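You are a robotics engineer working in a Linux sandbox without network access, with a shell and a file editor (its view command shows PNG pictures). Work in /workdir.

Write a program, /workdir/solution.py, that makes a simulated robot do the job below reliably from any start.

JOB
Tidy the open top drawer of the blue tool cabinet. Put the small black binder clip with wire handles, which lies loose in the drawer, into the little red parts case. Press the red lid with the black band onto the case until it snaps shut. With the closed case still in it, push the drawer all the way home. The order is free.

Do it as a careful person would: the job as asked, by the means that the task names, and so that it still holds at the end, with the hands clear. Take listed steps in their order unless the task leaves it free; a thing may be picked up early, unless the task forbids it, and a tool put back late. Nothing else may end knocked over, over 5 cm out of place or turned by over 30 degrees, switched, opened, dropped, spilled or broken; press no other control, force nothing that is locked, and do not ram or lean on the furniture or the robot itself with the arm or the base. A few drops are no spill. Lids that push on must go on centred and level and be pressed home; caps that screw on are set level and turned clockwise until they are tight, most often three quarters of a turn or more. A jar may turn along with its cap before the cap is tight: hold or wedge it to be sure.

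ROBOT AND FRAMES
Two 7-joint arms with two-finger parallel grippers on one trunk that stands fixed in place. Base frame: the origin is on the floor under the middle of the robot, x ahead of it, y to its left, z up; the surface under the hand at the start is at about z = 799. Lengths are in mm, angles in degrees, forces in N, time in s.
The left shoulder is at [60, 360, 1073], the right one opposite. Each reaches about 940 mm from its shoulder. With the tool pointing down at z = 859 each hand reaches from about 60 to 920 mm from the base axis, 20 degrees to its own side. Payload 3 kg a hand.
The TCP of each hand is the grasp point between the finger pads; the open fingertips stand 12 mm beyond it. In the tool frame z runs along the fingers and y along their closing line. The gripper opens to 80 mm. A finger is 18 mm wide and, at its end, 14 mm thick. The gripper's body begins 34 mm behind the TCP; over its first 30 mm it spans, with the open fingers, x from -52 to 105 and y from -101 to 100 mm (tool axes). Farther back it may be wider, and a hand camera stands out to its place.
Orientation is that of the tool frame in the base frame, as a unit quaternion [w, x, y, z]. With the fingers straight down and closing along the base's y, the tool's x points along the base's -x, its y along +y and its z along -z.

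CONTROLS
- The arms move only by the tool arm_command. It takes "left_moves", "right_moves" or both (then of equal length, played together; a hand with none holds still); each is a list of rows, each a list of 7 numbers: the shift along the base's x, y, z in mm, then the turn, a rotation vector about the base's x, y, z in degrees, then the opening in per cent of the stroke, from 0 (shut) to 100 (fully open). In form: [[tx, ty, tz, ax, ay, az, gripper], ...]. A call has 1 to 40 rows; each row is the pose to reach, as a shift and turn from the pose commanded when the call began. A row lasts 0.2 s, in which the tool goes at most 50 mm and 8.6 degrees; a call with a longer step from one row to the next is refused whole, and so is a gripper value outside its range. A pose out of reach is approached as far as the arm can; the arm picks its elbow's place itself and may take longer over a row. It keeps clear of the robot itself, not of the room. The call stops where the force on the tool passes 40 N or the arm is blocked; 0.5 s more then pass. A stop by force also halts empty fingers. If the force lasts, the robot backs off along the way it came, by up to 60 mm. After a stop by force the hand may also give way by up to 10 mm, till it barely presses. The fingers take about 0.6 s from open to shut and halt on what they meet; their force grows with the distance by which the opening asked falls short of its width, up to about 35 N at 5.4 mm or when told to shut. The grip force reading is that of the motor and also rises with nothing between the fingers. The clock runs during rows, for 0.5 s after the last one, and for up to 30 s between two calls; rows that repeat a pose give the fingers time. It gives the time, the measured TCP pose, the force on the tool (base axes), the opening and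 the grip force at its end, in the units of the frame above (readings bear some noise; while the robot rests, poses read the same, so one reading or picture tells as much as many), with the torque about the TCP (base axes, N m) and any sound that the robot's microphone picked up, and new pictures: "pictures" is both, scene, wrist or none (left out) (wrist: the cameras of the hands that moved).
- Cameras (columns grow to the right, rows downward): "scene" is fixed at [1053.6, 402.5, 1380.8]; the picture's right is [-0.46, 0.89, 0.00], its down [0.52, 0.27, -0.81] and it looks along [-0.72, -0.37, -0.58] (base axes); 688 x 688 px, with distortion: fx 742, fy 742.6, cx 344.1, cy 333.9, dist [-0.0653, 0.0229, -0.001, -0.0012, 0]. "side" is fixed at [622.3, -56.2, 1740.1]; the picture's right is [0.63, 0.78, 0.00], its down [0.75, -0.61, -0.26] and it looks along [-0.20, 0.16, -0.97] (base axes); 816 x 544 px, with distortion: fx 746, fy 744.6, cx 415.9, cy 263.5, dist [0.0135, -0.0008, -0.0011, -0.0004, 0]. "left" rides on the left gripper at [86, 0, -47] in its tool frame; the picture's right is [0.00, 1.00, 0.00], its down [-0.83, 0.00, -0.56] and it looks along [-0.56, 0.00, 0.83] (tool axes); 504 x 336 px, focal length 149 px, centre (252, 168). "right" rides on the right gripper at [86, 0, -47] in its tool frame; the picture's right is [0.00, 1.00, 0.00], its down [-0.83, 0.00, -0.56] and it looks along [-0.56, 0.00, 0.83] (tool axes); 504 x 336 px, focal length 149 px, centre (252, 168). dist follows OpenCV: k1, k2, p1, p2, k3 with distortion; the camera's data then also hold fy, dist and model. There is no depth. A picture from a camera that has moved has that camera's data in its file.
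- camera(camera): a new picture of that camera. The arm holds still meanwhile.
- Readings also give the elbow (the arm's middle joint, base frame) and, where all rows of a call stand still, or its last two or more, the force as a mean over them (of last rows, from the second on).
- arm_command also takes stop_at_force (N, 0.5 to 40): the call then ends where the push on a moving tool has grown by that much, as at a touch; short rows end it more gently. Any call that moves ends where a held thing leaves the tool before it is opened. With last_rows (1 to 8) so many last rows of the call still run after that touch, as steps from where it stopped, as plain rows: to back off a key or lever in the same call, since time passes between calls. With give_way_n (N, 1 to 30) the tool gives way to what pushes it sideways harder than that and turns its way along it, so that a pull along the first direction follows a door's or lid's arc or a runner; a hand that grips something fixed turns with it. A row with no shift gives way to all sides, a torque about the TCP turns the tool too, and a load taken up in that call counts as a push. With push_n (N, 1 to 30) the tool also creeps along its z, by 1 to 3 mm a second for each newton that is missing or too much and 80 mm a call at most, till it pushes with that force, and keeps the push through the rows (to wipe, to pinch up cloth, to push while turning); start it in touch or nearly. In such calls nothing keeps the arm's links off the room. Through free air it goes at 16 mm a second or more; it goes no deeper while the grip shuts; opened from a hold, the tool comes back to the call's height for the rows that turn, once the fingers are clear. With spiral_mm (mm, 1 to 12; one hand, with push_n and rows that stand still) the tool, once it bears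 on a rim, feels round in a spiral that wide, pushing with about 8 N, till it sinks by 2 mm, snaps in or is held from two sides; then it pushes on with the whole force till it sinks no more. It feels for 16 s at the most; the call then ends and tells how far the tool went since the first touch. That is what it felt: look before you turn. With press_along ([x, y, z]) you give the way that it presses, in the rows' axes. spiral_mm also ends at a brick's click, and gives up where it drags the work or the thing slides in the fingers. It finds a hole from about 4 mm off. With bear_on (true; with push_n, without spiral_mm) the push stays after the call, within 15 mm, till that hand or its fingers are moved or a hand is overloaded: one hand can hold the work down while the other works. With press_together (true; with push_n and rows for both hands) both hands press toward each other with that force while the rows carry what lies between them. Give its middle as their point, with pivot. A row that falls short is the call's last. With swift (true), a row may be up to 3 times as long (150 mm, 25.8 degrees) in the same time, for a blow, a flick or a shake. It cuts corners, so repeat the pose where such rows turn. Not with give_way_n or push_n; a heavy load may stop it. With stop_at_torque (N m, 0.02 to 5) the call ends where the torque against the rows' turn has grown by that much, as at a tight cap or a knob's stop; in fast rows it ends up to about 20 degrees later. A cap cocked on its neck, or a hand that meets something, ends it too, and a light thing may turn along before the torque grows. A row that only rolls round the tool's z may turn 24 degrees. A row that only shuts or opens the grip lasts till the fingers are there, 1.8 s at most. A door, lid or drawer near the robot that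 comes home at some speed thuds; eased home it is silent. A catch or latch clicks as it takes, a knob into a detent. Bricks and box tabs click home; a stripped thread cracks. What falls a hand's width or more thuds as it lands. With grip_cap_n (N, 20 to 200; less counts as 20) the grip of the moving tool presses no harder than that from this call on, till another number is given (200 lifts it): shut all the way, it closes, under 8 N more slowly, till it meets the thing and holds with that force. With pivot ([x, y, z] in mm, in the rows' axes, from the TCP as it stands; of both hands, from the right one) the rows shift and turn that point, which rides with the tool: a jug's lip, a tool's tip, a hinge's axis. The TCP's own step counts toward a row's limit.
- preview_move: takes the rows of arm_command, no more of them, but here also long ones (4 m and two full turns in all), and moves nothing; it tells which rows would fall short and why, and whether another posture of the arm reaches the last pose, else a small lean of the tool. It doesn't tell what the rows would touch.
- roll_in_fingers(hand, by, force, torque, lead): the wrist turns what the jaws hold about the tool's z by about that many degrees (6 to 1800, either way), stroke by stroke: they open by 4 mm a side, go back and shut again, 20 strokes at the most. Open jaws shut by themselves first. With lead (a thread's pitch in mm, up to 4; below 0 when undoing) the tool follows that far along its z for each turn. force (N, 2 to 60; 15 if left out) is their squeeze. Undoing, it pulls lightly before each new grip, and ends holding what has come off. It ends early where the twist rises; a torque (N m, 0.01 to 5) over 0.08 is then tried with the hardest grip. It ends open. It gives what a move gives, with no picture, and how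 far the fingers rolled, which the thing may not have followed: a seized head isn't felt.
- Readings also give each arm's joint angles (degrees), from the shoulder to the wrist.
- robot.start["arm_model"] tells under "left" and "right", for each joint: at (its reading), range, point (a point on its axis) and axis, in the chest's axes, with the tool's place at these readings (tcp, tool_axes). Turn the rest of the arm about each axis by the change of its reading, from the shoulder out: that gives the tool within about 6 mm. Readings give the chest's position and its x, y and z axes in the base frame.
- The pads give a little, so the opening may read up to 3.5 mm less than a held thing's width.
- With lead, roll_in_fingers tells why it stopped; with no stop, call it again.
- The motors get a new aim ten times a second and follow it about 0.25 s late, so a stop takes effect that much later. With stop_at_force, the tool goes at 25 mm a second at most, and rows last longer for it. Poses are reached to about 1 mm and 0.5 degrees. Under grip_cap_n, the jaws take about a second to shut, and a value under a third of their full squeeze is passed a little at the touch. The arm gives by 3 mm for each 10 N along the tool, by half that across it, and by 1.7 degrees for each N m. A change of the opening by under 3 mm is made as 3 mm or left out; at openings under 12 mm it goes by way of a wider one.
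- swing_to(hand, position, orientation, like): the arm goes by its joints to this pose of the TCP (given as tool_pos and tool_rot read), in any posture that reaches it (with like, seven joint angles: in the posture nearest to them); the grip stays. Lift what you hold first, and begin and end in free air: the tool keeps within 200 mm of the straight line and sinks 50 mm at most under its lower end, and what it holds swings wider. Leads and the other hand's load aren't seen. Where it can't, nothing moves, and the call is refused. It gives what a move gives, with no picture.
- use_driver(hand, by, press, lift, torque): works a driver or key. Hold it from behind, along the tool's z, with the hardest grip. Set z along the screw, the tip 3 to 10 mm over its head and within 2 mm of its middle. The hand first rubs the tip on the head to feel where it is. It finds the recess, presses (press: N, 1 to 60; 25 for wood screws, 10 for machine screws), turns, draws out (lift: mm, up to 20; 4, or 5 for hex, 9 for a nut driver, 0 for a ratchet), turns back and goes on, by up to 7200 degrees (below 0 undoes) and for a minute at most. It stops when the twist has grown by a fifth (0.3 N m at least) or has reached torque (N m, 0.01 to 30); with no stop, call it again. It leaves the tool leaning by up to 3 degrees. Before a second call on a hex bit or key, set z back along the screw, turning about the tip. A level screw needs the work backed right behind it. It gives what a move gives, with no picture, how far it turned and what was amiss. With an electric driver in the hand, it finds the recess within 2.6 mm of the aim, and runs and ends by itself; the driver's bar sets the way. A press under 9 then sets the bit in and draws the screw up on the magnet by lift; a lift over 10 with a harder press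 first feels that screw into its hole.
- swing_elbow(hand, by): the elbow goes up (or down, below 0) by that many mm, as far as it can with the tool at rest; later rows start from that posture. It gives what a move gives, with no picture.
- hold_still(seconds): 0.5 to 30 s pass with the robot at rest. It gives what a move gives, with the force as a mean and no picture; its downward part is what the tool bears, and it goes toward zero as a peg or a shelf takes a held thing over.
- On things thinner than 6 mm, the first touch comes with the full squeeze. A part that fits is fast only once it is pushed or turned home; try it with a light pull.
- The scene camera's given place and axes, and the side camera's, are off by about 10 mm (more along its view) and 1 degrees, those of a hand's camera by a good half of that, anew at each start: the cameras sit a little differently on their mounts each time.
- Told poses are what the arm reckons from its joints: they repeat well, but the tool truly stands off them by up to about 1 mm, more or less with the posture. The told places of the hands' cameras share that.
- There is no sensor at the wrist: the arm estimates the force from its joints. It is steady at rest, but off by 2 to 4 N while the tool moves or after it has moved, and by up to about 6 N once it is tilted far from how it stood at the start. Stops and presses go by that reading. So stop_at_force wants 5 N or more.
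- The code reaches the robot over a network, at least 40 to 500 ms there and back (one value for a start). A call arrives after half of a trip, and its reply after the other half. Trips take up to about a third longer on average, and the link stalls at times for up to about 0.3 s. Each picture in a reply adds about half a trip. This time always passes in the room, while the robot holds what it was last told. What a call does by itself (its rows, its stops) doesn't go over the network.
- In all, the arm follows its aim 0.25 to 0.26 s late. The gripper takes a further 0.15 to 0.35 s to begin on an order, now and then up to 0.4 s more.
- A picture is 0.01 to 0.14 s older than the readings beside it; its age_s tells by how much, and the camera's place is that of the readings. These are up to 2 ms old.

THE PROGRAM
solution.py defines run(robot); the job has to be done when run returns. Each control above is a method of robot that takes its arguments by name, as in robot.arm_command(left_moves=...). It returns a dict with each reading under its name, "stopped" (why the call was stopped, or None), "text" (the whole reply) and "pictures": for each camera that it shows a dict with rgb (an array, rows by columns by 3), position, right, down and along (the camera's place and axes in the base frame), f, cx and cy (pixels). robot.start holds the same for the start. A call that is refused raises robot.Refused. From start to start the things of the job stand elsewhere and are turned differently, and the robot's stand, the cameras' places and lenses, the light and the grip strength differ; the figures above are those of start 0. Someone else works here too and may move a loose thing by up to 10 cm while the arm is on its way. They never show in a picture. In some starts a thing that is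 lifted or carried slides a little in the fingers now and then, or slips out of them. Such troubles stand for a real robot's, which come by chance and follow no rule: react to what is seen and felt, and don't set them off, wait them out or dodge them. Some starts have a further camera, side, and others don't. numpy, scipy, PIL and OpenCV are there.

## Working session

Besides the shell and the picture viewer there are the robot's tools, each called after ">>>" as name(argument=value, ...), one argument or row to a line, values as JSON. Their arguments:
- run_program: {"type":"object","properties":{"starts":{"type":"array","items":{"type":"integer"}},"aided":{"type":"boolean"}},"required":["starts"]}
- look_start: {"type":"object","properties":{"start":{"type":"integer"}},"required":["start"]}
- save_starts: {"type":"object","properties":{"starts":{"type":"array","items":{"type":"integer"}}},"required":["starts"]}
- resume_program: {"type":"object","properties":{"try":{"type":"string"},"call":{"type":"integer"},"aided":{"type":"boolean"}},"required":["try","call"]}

Start 0 reads:
time: 0.0
left_tool_pos: [596.8, 354.2, 1136.7]
left_tool_rot: [0.001, 0.0, 1.0, 0.001]
left_contact_force: [0.0, 0.0, 0.0]
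left_ft_torque: [0.0, 0.0, 0.0]
left_grip_width: 80.0
left_gripper_force: 0.0
left_joint angles: [1.2, -4.2, -0.5, 113.7, -0.2, 70.4, 0.7]
left_elbow: [119.1, 359.9, 1394.1]
right_tool_pos: [388.8, -131.3, 1137.3]
right_tool_rot: [0.0, -0.001, 1.0, 0.001]
right_contact_force: [0.0, 0.0, 0.0]
right_ft_torque: [0.0, 0.0, 0.0]
right_grip_width: 80.0
right_gripper_force: 0.0
right_joint angles: [27.4, -28.6, 6.4, 137.3, 3.2, 71.2, 31.9]
right_elbow: [-15.0, -388.1, 1390.1]
chest position: [-0.0, 0.1, 1073.0]
chest axes: [[1.0, 0.0, 0.0], [0.0, 1.0, 0.0], [0.0, 0.0, 1.0]]
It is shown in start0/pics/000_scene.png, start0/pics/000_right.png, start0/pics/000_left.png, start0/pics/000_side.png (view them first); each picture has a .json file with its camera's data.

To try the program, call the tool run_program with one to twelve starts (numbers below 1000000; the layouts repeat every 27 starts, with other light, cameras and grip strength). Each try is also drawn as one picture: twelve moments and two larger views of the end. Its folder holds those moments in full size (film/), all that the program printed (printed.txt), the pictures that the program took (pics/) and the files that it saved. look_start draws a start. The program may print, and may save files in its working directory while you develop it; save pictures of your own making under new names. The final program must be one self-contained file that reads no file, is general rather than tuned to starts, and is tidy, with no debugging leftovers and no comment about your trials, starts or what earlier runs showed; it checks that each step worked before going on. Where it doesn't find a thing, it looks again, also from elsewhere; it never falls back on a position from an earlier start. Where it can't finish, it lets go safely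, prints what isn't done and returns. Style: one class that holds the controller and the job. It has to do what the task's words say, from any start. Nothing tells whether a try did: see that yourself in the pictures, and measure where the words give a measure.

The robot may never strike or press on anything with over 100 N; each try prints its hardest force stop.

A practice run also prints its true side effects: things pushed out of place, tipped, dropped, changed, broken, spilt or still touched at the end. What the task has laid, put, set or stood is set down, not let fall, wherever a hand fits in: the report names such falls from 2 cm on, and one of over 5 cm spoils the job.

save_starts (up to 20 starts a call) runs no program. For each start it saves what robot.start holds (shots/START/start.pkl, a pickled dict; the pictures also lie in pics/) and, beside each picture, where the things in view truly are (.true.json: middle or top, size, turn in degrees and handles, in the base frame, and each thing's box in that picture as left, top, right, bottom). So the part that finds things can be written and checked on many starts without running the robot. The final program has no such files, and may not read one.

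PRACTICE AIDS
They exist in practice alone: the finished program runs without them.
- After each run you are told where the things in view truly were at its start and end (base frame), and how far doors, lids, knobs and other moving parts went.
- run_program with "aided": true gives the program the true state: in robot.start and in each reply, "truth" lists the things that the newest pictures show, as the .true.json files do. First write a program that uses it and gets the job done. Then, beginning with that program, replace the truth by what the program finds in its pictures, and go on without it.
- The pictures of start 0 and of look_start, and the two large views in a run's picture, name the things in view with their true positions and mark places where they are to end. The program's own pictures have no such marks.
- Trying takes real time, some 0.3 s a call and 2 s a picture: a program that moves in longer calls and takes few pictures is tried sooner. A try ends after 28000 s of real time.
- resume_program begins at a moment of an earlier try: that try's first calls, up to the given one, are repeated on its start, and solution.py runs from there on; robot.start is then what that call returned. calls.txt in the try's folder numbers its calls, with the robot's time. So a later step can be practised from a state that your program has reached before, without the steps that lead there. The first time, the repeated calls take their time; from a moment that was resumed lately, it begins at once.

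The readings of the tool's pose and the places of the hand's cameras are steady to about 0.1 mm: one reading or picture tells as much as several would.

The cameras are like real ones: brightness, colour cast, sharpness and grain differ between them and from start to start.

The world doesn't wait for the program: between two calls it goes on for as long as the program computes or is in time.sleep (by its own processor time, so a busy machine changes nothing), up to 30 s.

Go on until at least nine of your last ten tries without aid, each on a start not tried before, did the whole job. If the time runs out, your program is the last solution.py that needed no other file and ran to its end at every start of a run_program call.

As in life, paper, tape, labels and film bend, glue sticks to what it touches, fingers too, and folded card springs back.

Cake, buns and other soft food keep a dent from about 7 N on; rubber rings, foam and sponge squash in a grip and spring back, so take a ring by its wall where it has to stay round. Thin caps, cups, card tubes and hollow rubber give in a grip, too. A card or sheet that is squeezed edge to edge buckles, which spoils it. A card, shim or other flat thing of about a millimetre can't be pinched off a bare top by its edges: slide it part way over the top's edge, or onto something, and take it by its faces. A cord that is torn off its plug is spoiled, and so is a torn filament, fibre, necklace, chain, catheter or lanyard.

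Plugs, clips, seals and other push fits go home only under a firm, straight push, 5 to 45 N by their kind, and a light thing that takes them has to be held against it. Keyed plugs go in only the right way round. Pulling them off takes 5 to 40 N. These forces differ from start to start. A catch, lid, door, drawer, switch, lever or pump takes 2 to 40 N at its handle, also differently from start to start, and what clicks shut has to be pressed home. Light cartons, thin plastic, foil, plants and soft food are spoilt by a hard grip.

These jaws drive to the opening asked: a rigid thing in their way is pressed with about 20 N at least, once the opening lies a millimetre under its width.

```bash
cd /workdir; ls -laR . | head -60; for f in start0/pics/*.json; do echo $f; cat $f; echo; done; nproc; free -g; python3 -V; python3 -m pip list 2>/dev/null
```

```text
.:
total 16
drwxr-xr-x  4 agent agent 4096 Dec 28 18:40 .
drwxr-xr-x 22 root  root  4096 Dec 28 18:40 ..
drwxr-xr-x  2 agent agent 4096 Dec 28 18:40 pics
drwxr-xr-x  3 agent agent 4096 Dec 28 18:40 start0

./pics:
total 8
drwxr-xr-x 2 agent agent 4096 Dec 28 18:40 .
drwxr-xr-x 4 agent agent 4096 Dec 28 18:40 ..

./start0:
total 12
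drwxr-xr-x 3 agent agent 4096 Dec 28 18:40 .
drwxr-xr-x 4 agent agent 4096 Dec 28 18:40 ..
drwxr-xr-x 2 agent agent 4096 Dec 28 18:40 pics

./start0/pics:
total 1568
drwxr-xr-x 2 agent agent   4096 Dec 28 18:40 .
drwxr-xr-x 3 agent agent   4096 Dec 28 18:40 ..
-rw-r--r-- 1 agent agent    192 Jan  1  1970 000_left.json
-rw-r--r-- 1 agent agent 212001 Jan  1  1970 000_left.png
-rw-r--r-- 1 agent agent    194 Jan  1  1970 000_right.json
-rw-r--r-- 1 agent agent 242255 Jan  1  1970 000_right.png
-rw-r--r-- 1 agent agent    275 Jan  1  1970 000_scene.json
-rw-r--r-- 1 agent agent 603615 Jan  1  1970 000_scene.png
-rw-r--r-- 1 agent agent    275 Jan  1  1970 000_side.json
-rw-r--r-- 1 agent agent 512613 Jan  1  1970 000_side.png
start0/pics/000_left.json
{"position": [510.8, 353.7, 1183.1], "right": [-0.0001, 1.0, 0.0018], "down": [0.8267, -0.001, 0.5626], "along": [0.5626, 0.0015, -0.8267], "f": 149.1, "cx": 252.0, "cy": 168.0, "age_s": 0.04}
start0/pics/000_right.json
{"position": [303.0, -132.4, 1185.1], "right": [-0.0023, 1.0, 0.0005], "down": [0.8271, 0.0016, 0.5621], "along": [0.5621, 0.0017, -0.8271], "f": 149.1, "cx": 252.0, "cy": 168.0, "age_s": 0.026}
start0/pics/000_scene.json
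{"position": [1053.6, 402.5, 1380.8], "right": [-0.4581, 0.8889, 0.0], "down": [0.5182, 0.267, -0.8125], "along": [-0.7223, -0.3722, -0.5829], "f": 742.0, "cx": 344.1, "cy": 333.9, "fy": 742.6, "dist": [-0.0653, 0.0229, -0.001, -0.0012, 0], "model": "radial", "age_s": 0.076}
start0/pics/000_side.json
{"position": [622.3, -56.2, 1740.1], "right": [0.6291, 0.7773, 0.0], "down": [0.7511, -0.6079, -0.2574], "along": [-0.2001, 0.1619, -0.9663], "f": 746.0, "cx": 415.9, "cy": 263.5, "fy": 744.6, "dist": [0.0135, -0.0008, -0.0011, -0.0004, 0], "model": "radial", "age_s": 0.059}
2
               total        used        free      shared  buff/cache   available
Mem:               3           0           3           0           0           3
Swap:              0           0           0
Python 3.13.15
```

View /workdir/start0/pics/000_scene.png

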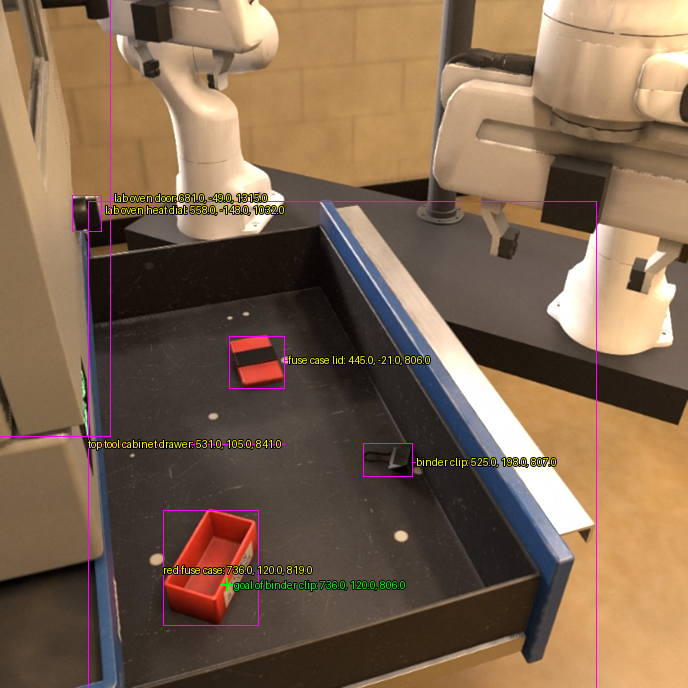

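View /workdir/start0/pics/000_side.png

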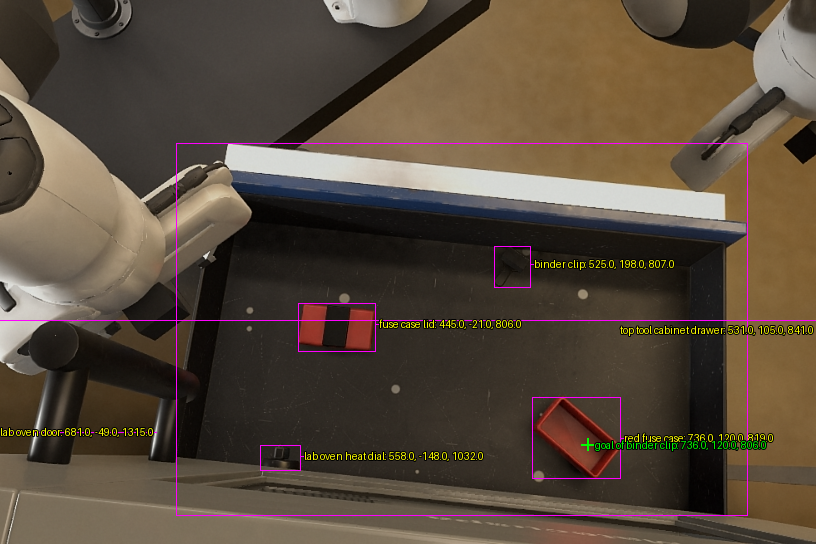

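View /workdir/start0/pics/000_left.png

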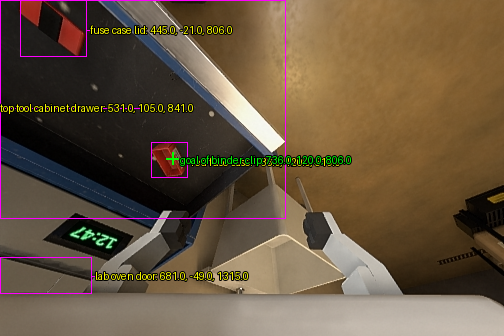

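View /workdir/start0/pics/000_right.png

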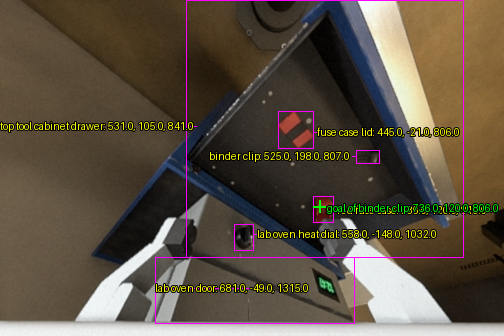

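>>> save_starts(
  starts=[0,1,2,3,4,5,6,7,8,9,10,11,12,13,14,15,16,17,18,19],
)

```text
shots/0: start.pkl, pics/000_scene.true.json, pics/000_right.true.json, pics/000_left.true.json, pics/000_side.true.json
shots/1: start.pkl, pics/000_scene.true.json, pics/000_right.true.json, pics/000_left.true.json, pics/000_side.true.json
shots/2: start.pkl, pics/000_scene.true.json, pics/000_right.true.json, pics/000_left.true.json, pics/000_side.true.json
shots/3: start.pkl, pics/000_scene.true.json, pics/000_right.true.json, pics/000_left.true.json, pics/000_side.true.json
shots/4: start.pkl, pics/000_scene.true.json, pics/000_right.true.json, pics/000_left.true.json, pics/000_side.true.json
shots/5: start.pkl, pics/000_scene.true.json, pics/000_right.true.json, pics/000_left.true.json, pics/000_side.true.json
shots/6: start.pkl, pics/000_scene.true.json, pics/000_right.true.json, pics/000_left.true.json, pics/000_side.true.json
shots/7: start.pkl, pics/000_scene.true.json, pics/000_right.true.json, pics/000_left.true.json, pics/000_side.true.json
shots/8: start.pkl, pics/000_scene.true.json, pics/000_right.true.json, pics/000_left.true.json, pics/000_side.true.json
shots/9: start.pkl, pics/000_scene.true.json, pics/000_right.true.json, pics/000_left.true.json, pics/000_side.true.json
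shots/10: start.pkl, pics/000_scene.true.json, pics/000_right.true.json, pics/000_left.true.json, pics/000_side.true.json
shots/11: start.pkl, pics/000_scene.true.json, pics/000_right.true.json, pics/000_left.true.json, pics/000_side.true.json
shots/12: start.pkl, pics/000_scene.true.json, pics/000_right.true.json, pics/000_left.true.json, pics/000_side.true.json
shots/13: start.pkl, pics/000_scene.true.json, pics/000_right.true.json, pics/000_left.true.json, pics/000_side.true.json
shots/14: start.pkl, pics/000_scene.true.json, pics/000_right.true.json, pics/000_left.true.json, pics/000_side.true.json
shots/15: start.pkl, pics/000_scene.true.json, pics/000_right.true.json, pics/000_left.true.json, pics/000_side.true.json
shots/16: start.pkl, pics/000_scene.true.json, pics/000_right.true.json, pics/000_left.true.json, pics/000_side.true.json
shots/17: start.pkl, pics/000_scene.true.json, pics/000_right.true.json, pics/000_left.true.json, pics/000_side.true.json
shots/18: start.pkl, pics/000_scene.true.json, pics/000_right.true.json, pics/000_left.true.json, pics/000_side.true.json
shots/19: start.pkl, pics/000_scene.true.json, pics/000_right.true.json, pics/000_left.true.json, pics/000_side.true.json
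```

```bash
cd /workdir; ls -R shots | head -40; for f in shots/0/pics/*.true.json; do echo $f; cat $f; echo; done; python3 -c "
import numpy, scipy, cv2, PIL; print(numpy.__version__, scipy.__version__, cv2.__version__, PIL.__version__)
import pickle
s=pickle.load(open('shots/0/start.pkl','rb'))
for k,v in s.items():
    if k=='pictures':
        for c,p in v.items(): print(c,{a:(b if a!='rgb' else b.shape) for a,b in p.items()})
    else: print(k,repr(v))
"; python3 -c "import torch" ; python3 -c "import sklearn"; python3 -c "import matplotlib"; which gcc g++ cc
```

```text
shots:
0
1
10
11
12
13
14
15
16
17
18
19
2
3
4
5
6
7
8
9

shots/0:
pics
start.pkl

shots/0/pics:
000_left.json
000_left.png
000_left.true.json
000_right.json
000_right.png
000_right.true.json
000_scene.json
000_scene.png
000_scene.true.json
000_side.json
000_side.png
000_side.true.json

shots/0/pics/000_left.true.json
{"time_s": 0.0, "things": [{"name": "binder clip", "centre": [525.0, 198.0, 807.0], "size": [32.0, 53.0, 17.0], "yaw": -166.0, "tilt": 0, "foot_top_z": [799.0, 816.0]}, {"name": "red fuse case", "centre": [736.0, 120.0, 819.0], "size": [90.0, 50.0, 40.0], "yaw": -170.0, "tilt": 0, "foot_top_z": [799.0, 839.0], "box": [151, 142, 187, 177]}, {"name": "top tool cabinet drawer", "centre": [531.0, 105.0, 841.0], "handles": [[423.0, 214.0, 912.0]], "moves": "slides", "axis": [-0.71, 0.71, 0.0], "now": 330.0, "shut_open": [0.0, 375.0], "box": [0, 0, 285, 218]}, {"name": "lab oven heat dial", "centre": [558.0, -148.0, 1032.0], "handles": [[559.0, -149.0, 1032.0]], "moves": "turns", "axis": [0.71, -0.71, 0.0], "pivot": [566.0, -156.0, 1032.0], "now": 0.0, "shut_open": [0.0, 270.0]}, {"name": "lab oven door", "centre": [681.0, -49.0, 1315.0], "handles": [[491.0, -145.0, 1315.0]], "moves": "turns",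 "axis": [0.0, 0.0, -1.0], "pivot": [851.0, 122.0, 1250.0], "now": 0.0, "shut_open": [0.0, 110.0], "box": [0, 257, 91, 293]}, {"name": "fuse case lid", "centre": [445.0, -21.0, 806.0], "size": [92.0, 52.0, 14.0], "yaw": 45.0, "tilt": 0, "foot_top_z": [799.0, 812.0], "box": [20, 0, 86, 56]}]}
shots/0/pics/000_right.true.json
{"time_s": 0.0, "things": [{"name": "binder clip", "centre": [525.0, 198.0, 807.0], "size": [32.0, 53.0, 17.0], "yaw": -166.0, "tilt": 0, "foot_top_z": [799.0, 816.0], "box": [356, 150, 379, 163]}, {"name": "red fuse case", "centre": [736.0, 120.0, 819.0], "size": [90.0, 50.0, 40.0], "yaw": -170.0, "tilt": 0, "foot_top_z": [799.0, 839.0], "box": [313, 196, 333, 222]}, {"name": "top tool cabinet drawer", "centre": [531.0, 105.0, 841.0], "handles": [[423.0, 214.0, 912.0]], "moves": "slides", "axis": [-0.71, 0.71, 0.0], "now": 330.0, "shut_open": [0.0, 375.0], "box": [186, 0, 463, 257]}, {"name": "lab oven heat dial", "centre": [558.0, -148.0, 1032.0], "handles": [[559.0, -149.0, 1032.0]], "moves": "turns", "axis": [0.71, -0.71, 0.0], "pivot": [566.0, -156.0, 1032.0], "now": 0.0, "shut_open": [0.0, 270.0], "box": [234, 224, 253, 250]}, {"name": "lab oven door", "centre": [681.0, -49.0, 1315.0], "handles": [[491.0, -145.0, 1315.0]], "moves": "turns", "axis": [0.0, 0.0, -1.0], "pivot": [851.0, 122.0, 1250.0], "now": 0.0, "shut_open": [0.0, 110.0], "box": [155, 257, 354, 323]}, {"name": "fuse case lid", "centre": [445.0, -21.0, 806.0], "size": [92.0, 52.0, 14.0], "yaw": 45.0, "tilt": 0, "foot_top_z": [799.0, 812.0], "box": [278, 111, 313, 148]}]}
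shots/0/pics/000_scene.true.json
{"time_s": 0.0, "things": [{"name": "binder clip", "centre": [525.0, 198.0, 807.0], "size": [32.0, 53.0, 17.0], "yaw": -166.0, "tilt": 0, "foot_top_z": [799.0, 816.0], "box": [363, 443, 412, 476]}, {"name": "red fuse case", "centre": [736.0, 120.0, 819.0], "size": [90.0, 50.0, 40.0], "yaw": -170.0, "tilt": 0, "foot_top_z": [799.0, 839.0], "box": [163, 510, 258, 625]}, {"name": "top tool cabinet drawer", "centre": [531.0, 105.0, 841.0], "handles": [[423.0, 214.0, 912.0]], "moves": "slides", "axis": [-0.71, 0.71, 0.0], "now": 330.0, "shut_open": [0.0, 375.0], "box": [88, 201, 596, 692]}, {"name": "lab oven heat dial", "centre": [558.0, -148.0, 1032.0], "handles": [[559.0, -149.0, 1032.0]], "moves": "turns", "axis": [0.71, -0.71, 0.0], "pivot": [566.0, -156.0, 1032.0], "now": 0.0, "shut_open": [0.0, 270.0], "box": [72, 195, 101, 231]}, {"name": "lab oven door", "centre": [681.0, -49.0, 1315.0], "handles": [[491.0, -145.0, 1315.0]], "moves": "turns", "axis": [0.0, 0.0, -1.0], "pivot": [851.0, 122.0, 1250.0], "now": 0.0, "shut_open": [0.0, 110.0], "box": [-16, -26, 110, 436]}, {"name": "fuse case lid", "centre": [445.0, -21.0, 806.0], "size": [92.0, 52.0, 14.0], "yaw": 45.0, "tilt": 0, "foot_top_z": [799.0, 812.0], "box": [229, 336, 284, 388]}]}
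shots/0/pics/000_side.true.json
{"time_s": 0.0, "things": [{"name": "binder clip", "centre": [525.0, 198.0, 807.0], "size": [32.0, 53.0, 17.0], "yaw": -166.0, "tilt": 0, "foot_top_z": [799.0, 816.0], "box": [494, 246, 530, 287]}, {"name": "red fuse case", "centre": [736.0, 120.0, 819.0], "size": [90.0, 50.0, 40.0], "yaw": -170.0, "tilt": 0, "foot_top_z": [799.0, 839.0], "box": [532, 397, 620, 478]}, {"name": "top tool cabinet drawer", "centre": [531.0, 105.0, 841.0], "handles": [[423.0, 214.0, 912.0]], "moves": "slides", "axis": [-0.71, 0.71, 0.0], "now": 330.0, "shut_open": [0.0, 375.0], "box": [176, 143, 747, 515]}, {"name": "lab oven heat dial", "centre": [558.0, -148.0, 1032.0], "handles": [[559.0, -149.0, 1032.0]], "moves": "turns", "axis": [0.71, -0.71, 0.0], "pivot": [566.0, -156.0, 1032.0], "now": 0.0, "shut_open": [0.0, 270.0], "box": [260, 445, 300, 470]}, {"name": "lab oven door", "centre": [681.0, -49.0, 1315.0], "handles": [[491.0, -145.0, 1315.0]], "moves": "turns", "axis": [0.0, 0.0, -1.0], "pivot": [851.0, 122.0, 1250.0], "now": 0.0, "shut_open": [0.0, 110.0], "box": [-12, 320, 843, 547]}, {"name": "fuse case lid", "centre": [445.0, -21.0, 806.0], "size": [92.0, 52.0, 14.0], "yaw": 45.0, "tilt": 0, "foot_top_z": [799.0, 812.0], "box": [298, 303, 375, 351]}]}
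2.3.5 1.16.1 4.12.0 12.3.0
stopped None
text 'time: 0.0\nleft_tool_pos: [596.8, 354.2, 1136.7]\nleft_tool_rot: [0.001, 0.0, 1.0, 0.001]\nleft_contact_force: [0.0, 0.0, 0.0]\nleft_ft_torque: [0.0, 0.0, 0.0]\nleft_grip_width: 80.0\nleft_gripper_force: 0.0\nleft_joint angles: [1.2, -4.2, -0.5, 113.7, -0.2, 70.4, 0.7]\nleft_elbow: [119.1, 359.9, 1394.1]\nright_tool_pos: [388.8, -131.3, 1137.3]\nright_tool_rot: [0.0, -0.001, 1.0, 0.001]\nright_contact_force: [0.0, 0.0, 0.0]\nright_ft_torque: [0.0, 0.0, 0.0]\nright_grip_width: 80.0\nright_gripper_force: 0.0\nright_joint angles: [27.4, -28.6, 6.4, 137.3, 3.2, 71.2, 31.9]\nright_elbow: [-15.0, -388.1, 1390.1]\nchest position: [-0.0, 0.1, 1073.0]\nchest axes: [[1.0, 0.0, 0.0], [0.0, 1.0, 0.0], [0.0, 0.0, 1.0]]'
time 0.0
left_tool_pos [596.8, 354.2, 1136.7]
left_tool_rot [0.001, 0.0, 1.0, 0.001]
left_contact_force [0.0, 0.0, 0.0]
left_ft_torque [0.0, 0.0, 0.0]
left_grip_width 80.0
left_gripper_force 0.0
left_joint angles [1.2, -4.2, -0.5, 113.7, -0.2, 70.4, 0.7]
left_elbow [119.1, 359.9, 1394.1]
right_tool_pos [388.8, -131.3, 1137.3]
right_tool_rot [0.0, -0.001, 1.0, 0.001]
right_contact_force [0.0, 0.0, 0.0]
right_ft_torque [0.0, 0.0, 0.0]
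right_grip_width 80.0
right_gripper_force 0.0
right_joint angles [27.4, -28.6, 6.4, 137.3, 3.2, 71.2, 31.9]
right_elbow [-15.0, -388.1, 1390.1]
chest position [-0.0, 0.1, 1073.0]
chest axes [[1.0, 0.0, 0.0], [0.0, 1.0, 0.0], [0.0, 0.0, 1.0]]
scene {'position': array([1053.6,  402.5, 1380.8]), 'right': array([-0.4581,  0.8889,  0.    ]), 'down': array([ 0.5182,  0.267 , -0.8125]), 'along': array([-0.7223, -0.3722, -0.5829]), 'f': 742.0, 'cx': 344.1, 'cy': 333.9, 'fy': 742.6, 'dist': array([-0.0653,  0.0229, -0.001 , -0.0012,  0.    ]), 'model': 'radial', 'age_s': 0.076, 'rgb': (688, 688, 3)}
right {'position': array([ 303. , -132.4, 1185.1]), 'right': array([-2.3e-03,  1.0e+00,  5.0e-04]), 'down': array([0.8271, 0.0016, 0.5621]), 'along': array([ 0.5621,  0.0017, -0.8271]), 'f': 149.1, 'cx': 252.0, 'cy': 168.0, 'age_s': 0.026, 'rgb': (336, 504, 3)}
left {'position': array([ 510.8,  353.7, 1183.1]), 'right': array([-1.0e-04,  1.0e+00,  1.8e-03]), 'down': array([ 0.8267, -0.001 ,  0.5626]), 'along': array([ 0.5626,  0.0015, -0.8267]), 'f': 149.1, 'cx': 252.0, 'cy': 168.0, 'age_s': 0.04, 'rgb': (336, 504, 3)}
side {'position': array([ 622.3,  -56.2, 1740.1]), 'right': array([0.6291, 0.7773, 0.    ]), 'down': array([ 0.7511, -0.6079, -0.2574]), 'along': array([-0.2001,  0.1619, -0.9663]), 'f': 746.0, 'cx': 415.9, 'cy': 263.5, 'fy': 744.6, 'dist': array([ 0.0135, -0.0008, -0.0011, -0.0004,  0.    ]), 'model': 'radial', 'age_s': 0.059, 'rgb': (544, 816, 3)}
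arm_model {'left': {'at': [1.22, -4.18, -0.55, 113.72, -0.15, 70.4, 0.68], 'range': [[-164.0, 164.0], [-99.0, 99.0], [-164.0, 164.0], [6.0, 174.0], [-164.0, 164.0], [-33.0, 179.0], [-209.0, 119.0]], 'point': [[60.0, 360.0, 0.0], [60.0, 360.0, 0.0], [37.0, 360.5, 315.2], [119.2, 359.5, 321.2], [508.7, 354.9, 270.5], [508.7, 354.9, 270.5], [596.8, 354.0, 163.6]], 'axis': [[0.0, 0.0, -1.0], [0.0213, 0.9998, 0.0], [0.0729, -0.0016, -0.9973], [0.0118, 0.9999, -0.0007], [-0.9424, 0.0113, 0.3344], [0.0127, 0.9999, 0.0018], [-0.0011, -0.0018, 1.0]], 'slides': [False, False, False, False, False, False, False], 'tcp': [596.9, 354.2, 63.6], 'tool_axes': [[-1.0, 0.0008, -0.0011], [0.0008, 1.0, 0.0018], [0.0011, 0.0018, -1.0]]}, 'right': {'at': [27.41, -28.63, 6.36, 137.26, 3.25, 71.2, 31.88], 'range': [[-164.0, 164.0], [-99.0, 99.0], [-164.0, 164.0], [6.0, 174.0], [-164.0, 164.0], [-33.0, 179.0], [-209.0, 119.0]], 'point': [[60.0, -360.0, 0.0], [60.0, -360.0, 0.0], [-74.4, -429.7, 277.4], [-14.7, -388.5, 316.7], [313.8, -178.1, 271.2], [313.8, -178.1, 271.2], [388.5, -131.4, 164.3]], 'axis': [[0.0, 0.0, 1.0], [-0.4603, 0.8878, 0.0], [-0.4253, -0.2205, 0.8777], [-0.5437, 0.8376, -0.053], [0.8034, 0.5012, -0.3215], [-0.5291, 0.8485, 0.0006], [0.0004, 0.0009, -1.0]], 'slides': [False, False, False, False, False, False, False], 'tcp': [388.6, -131.3, 64.3], 'tool_axes': [[-1.0, -0.0011, -0.0004], [-0.0011, 1.0, 0.0009], [0.0004, 0.0009, -1.0]]}}Traceback (most recent call last):
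  File "<string>", line 1, in <module>
    import torch
ModuleNotFoundError: No module named 'torch'
Traceback (most recent call last):
  File "<string>", line 1, in <module>
    import sklearn
ModuleNotFoundError: No module named 'sklearn'
Traceback (most recent call last):
  File "<string>", line 1, in <module>
    import matplotlib
ModuleNotFoundError: No module named 'matplotlib'
which: no gcc in (/usr/local/sbin:/usr/local/bin:/usr/sbin:/usr/bin:/sbin:/bin)
which: no g++ in (/usr/local/sbin:/usr/local/bin:/usr/sbin:/usr/bin:/sbin:/bin)
which: no cc in (/usr/local/sbin:/usr/local/bin:/usr/sbin:/usr/bin:/sbin:/bin)
```

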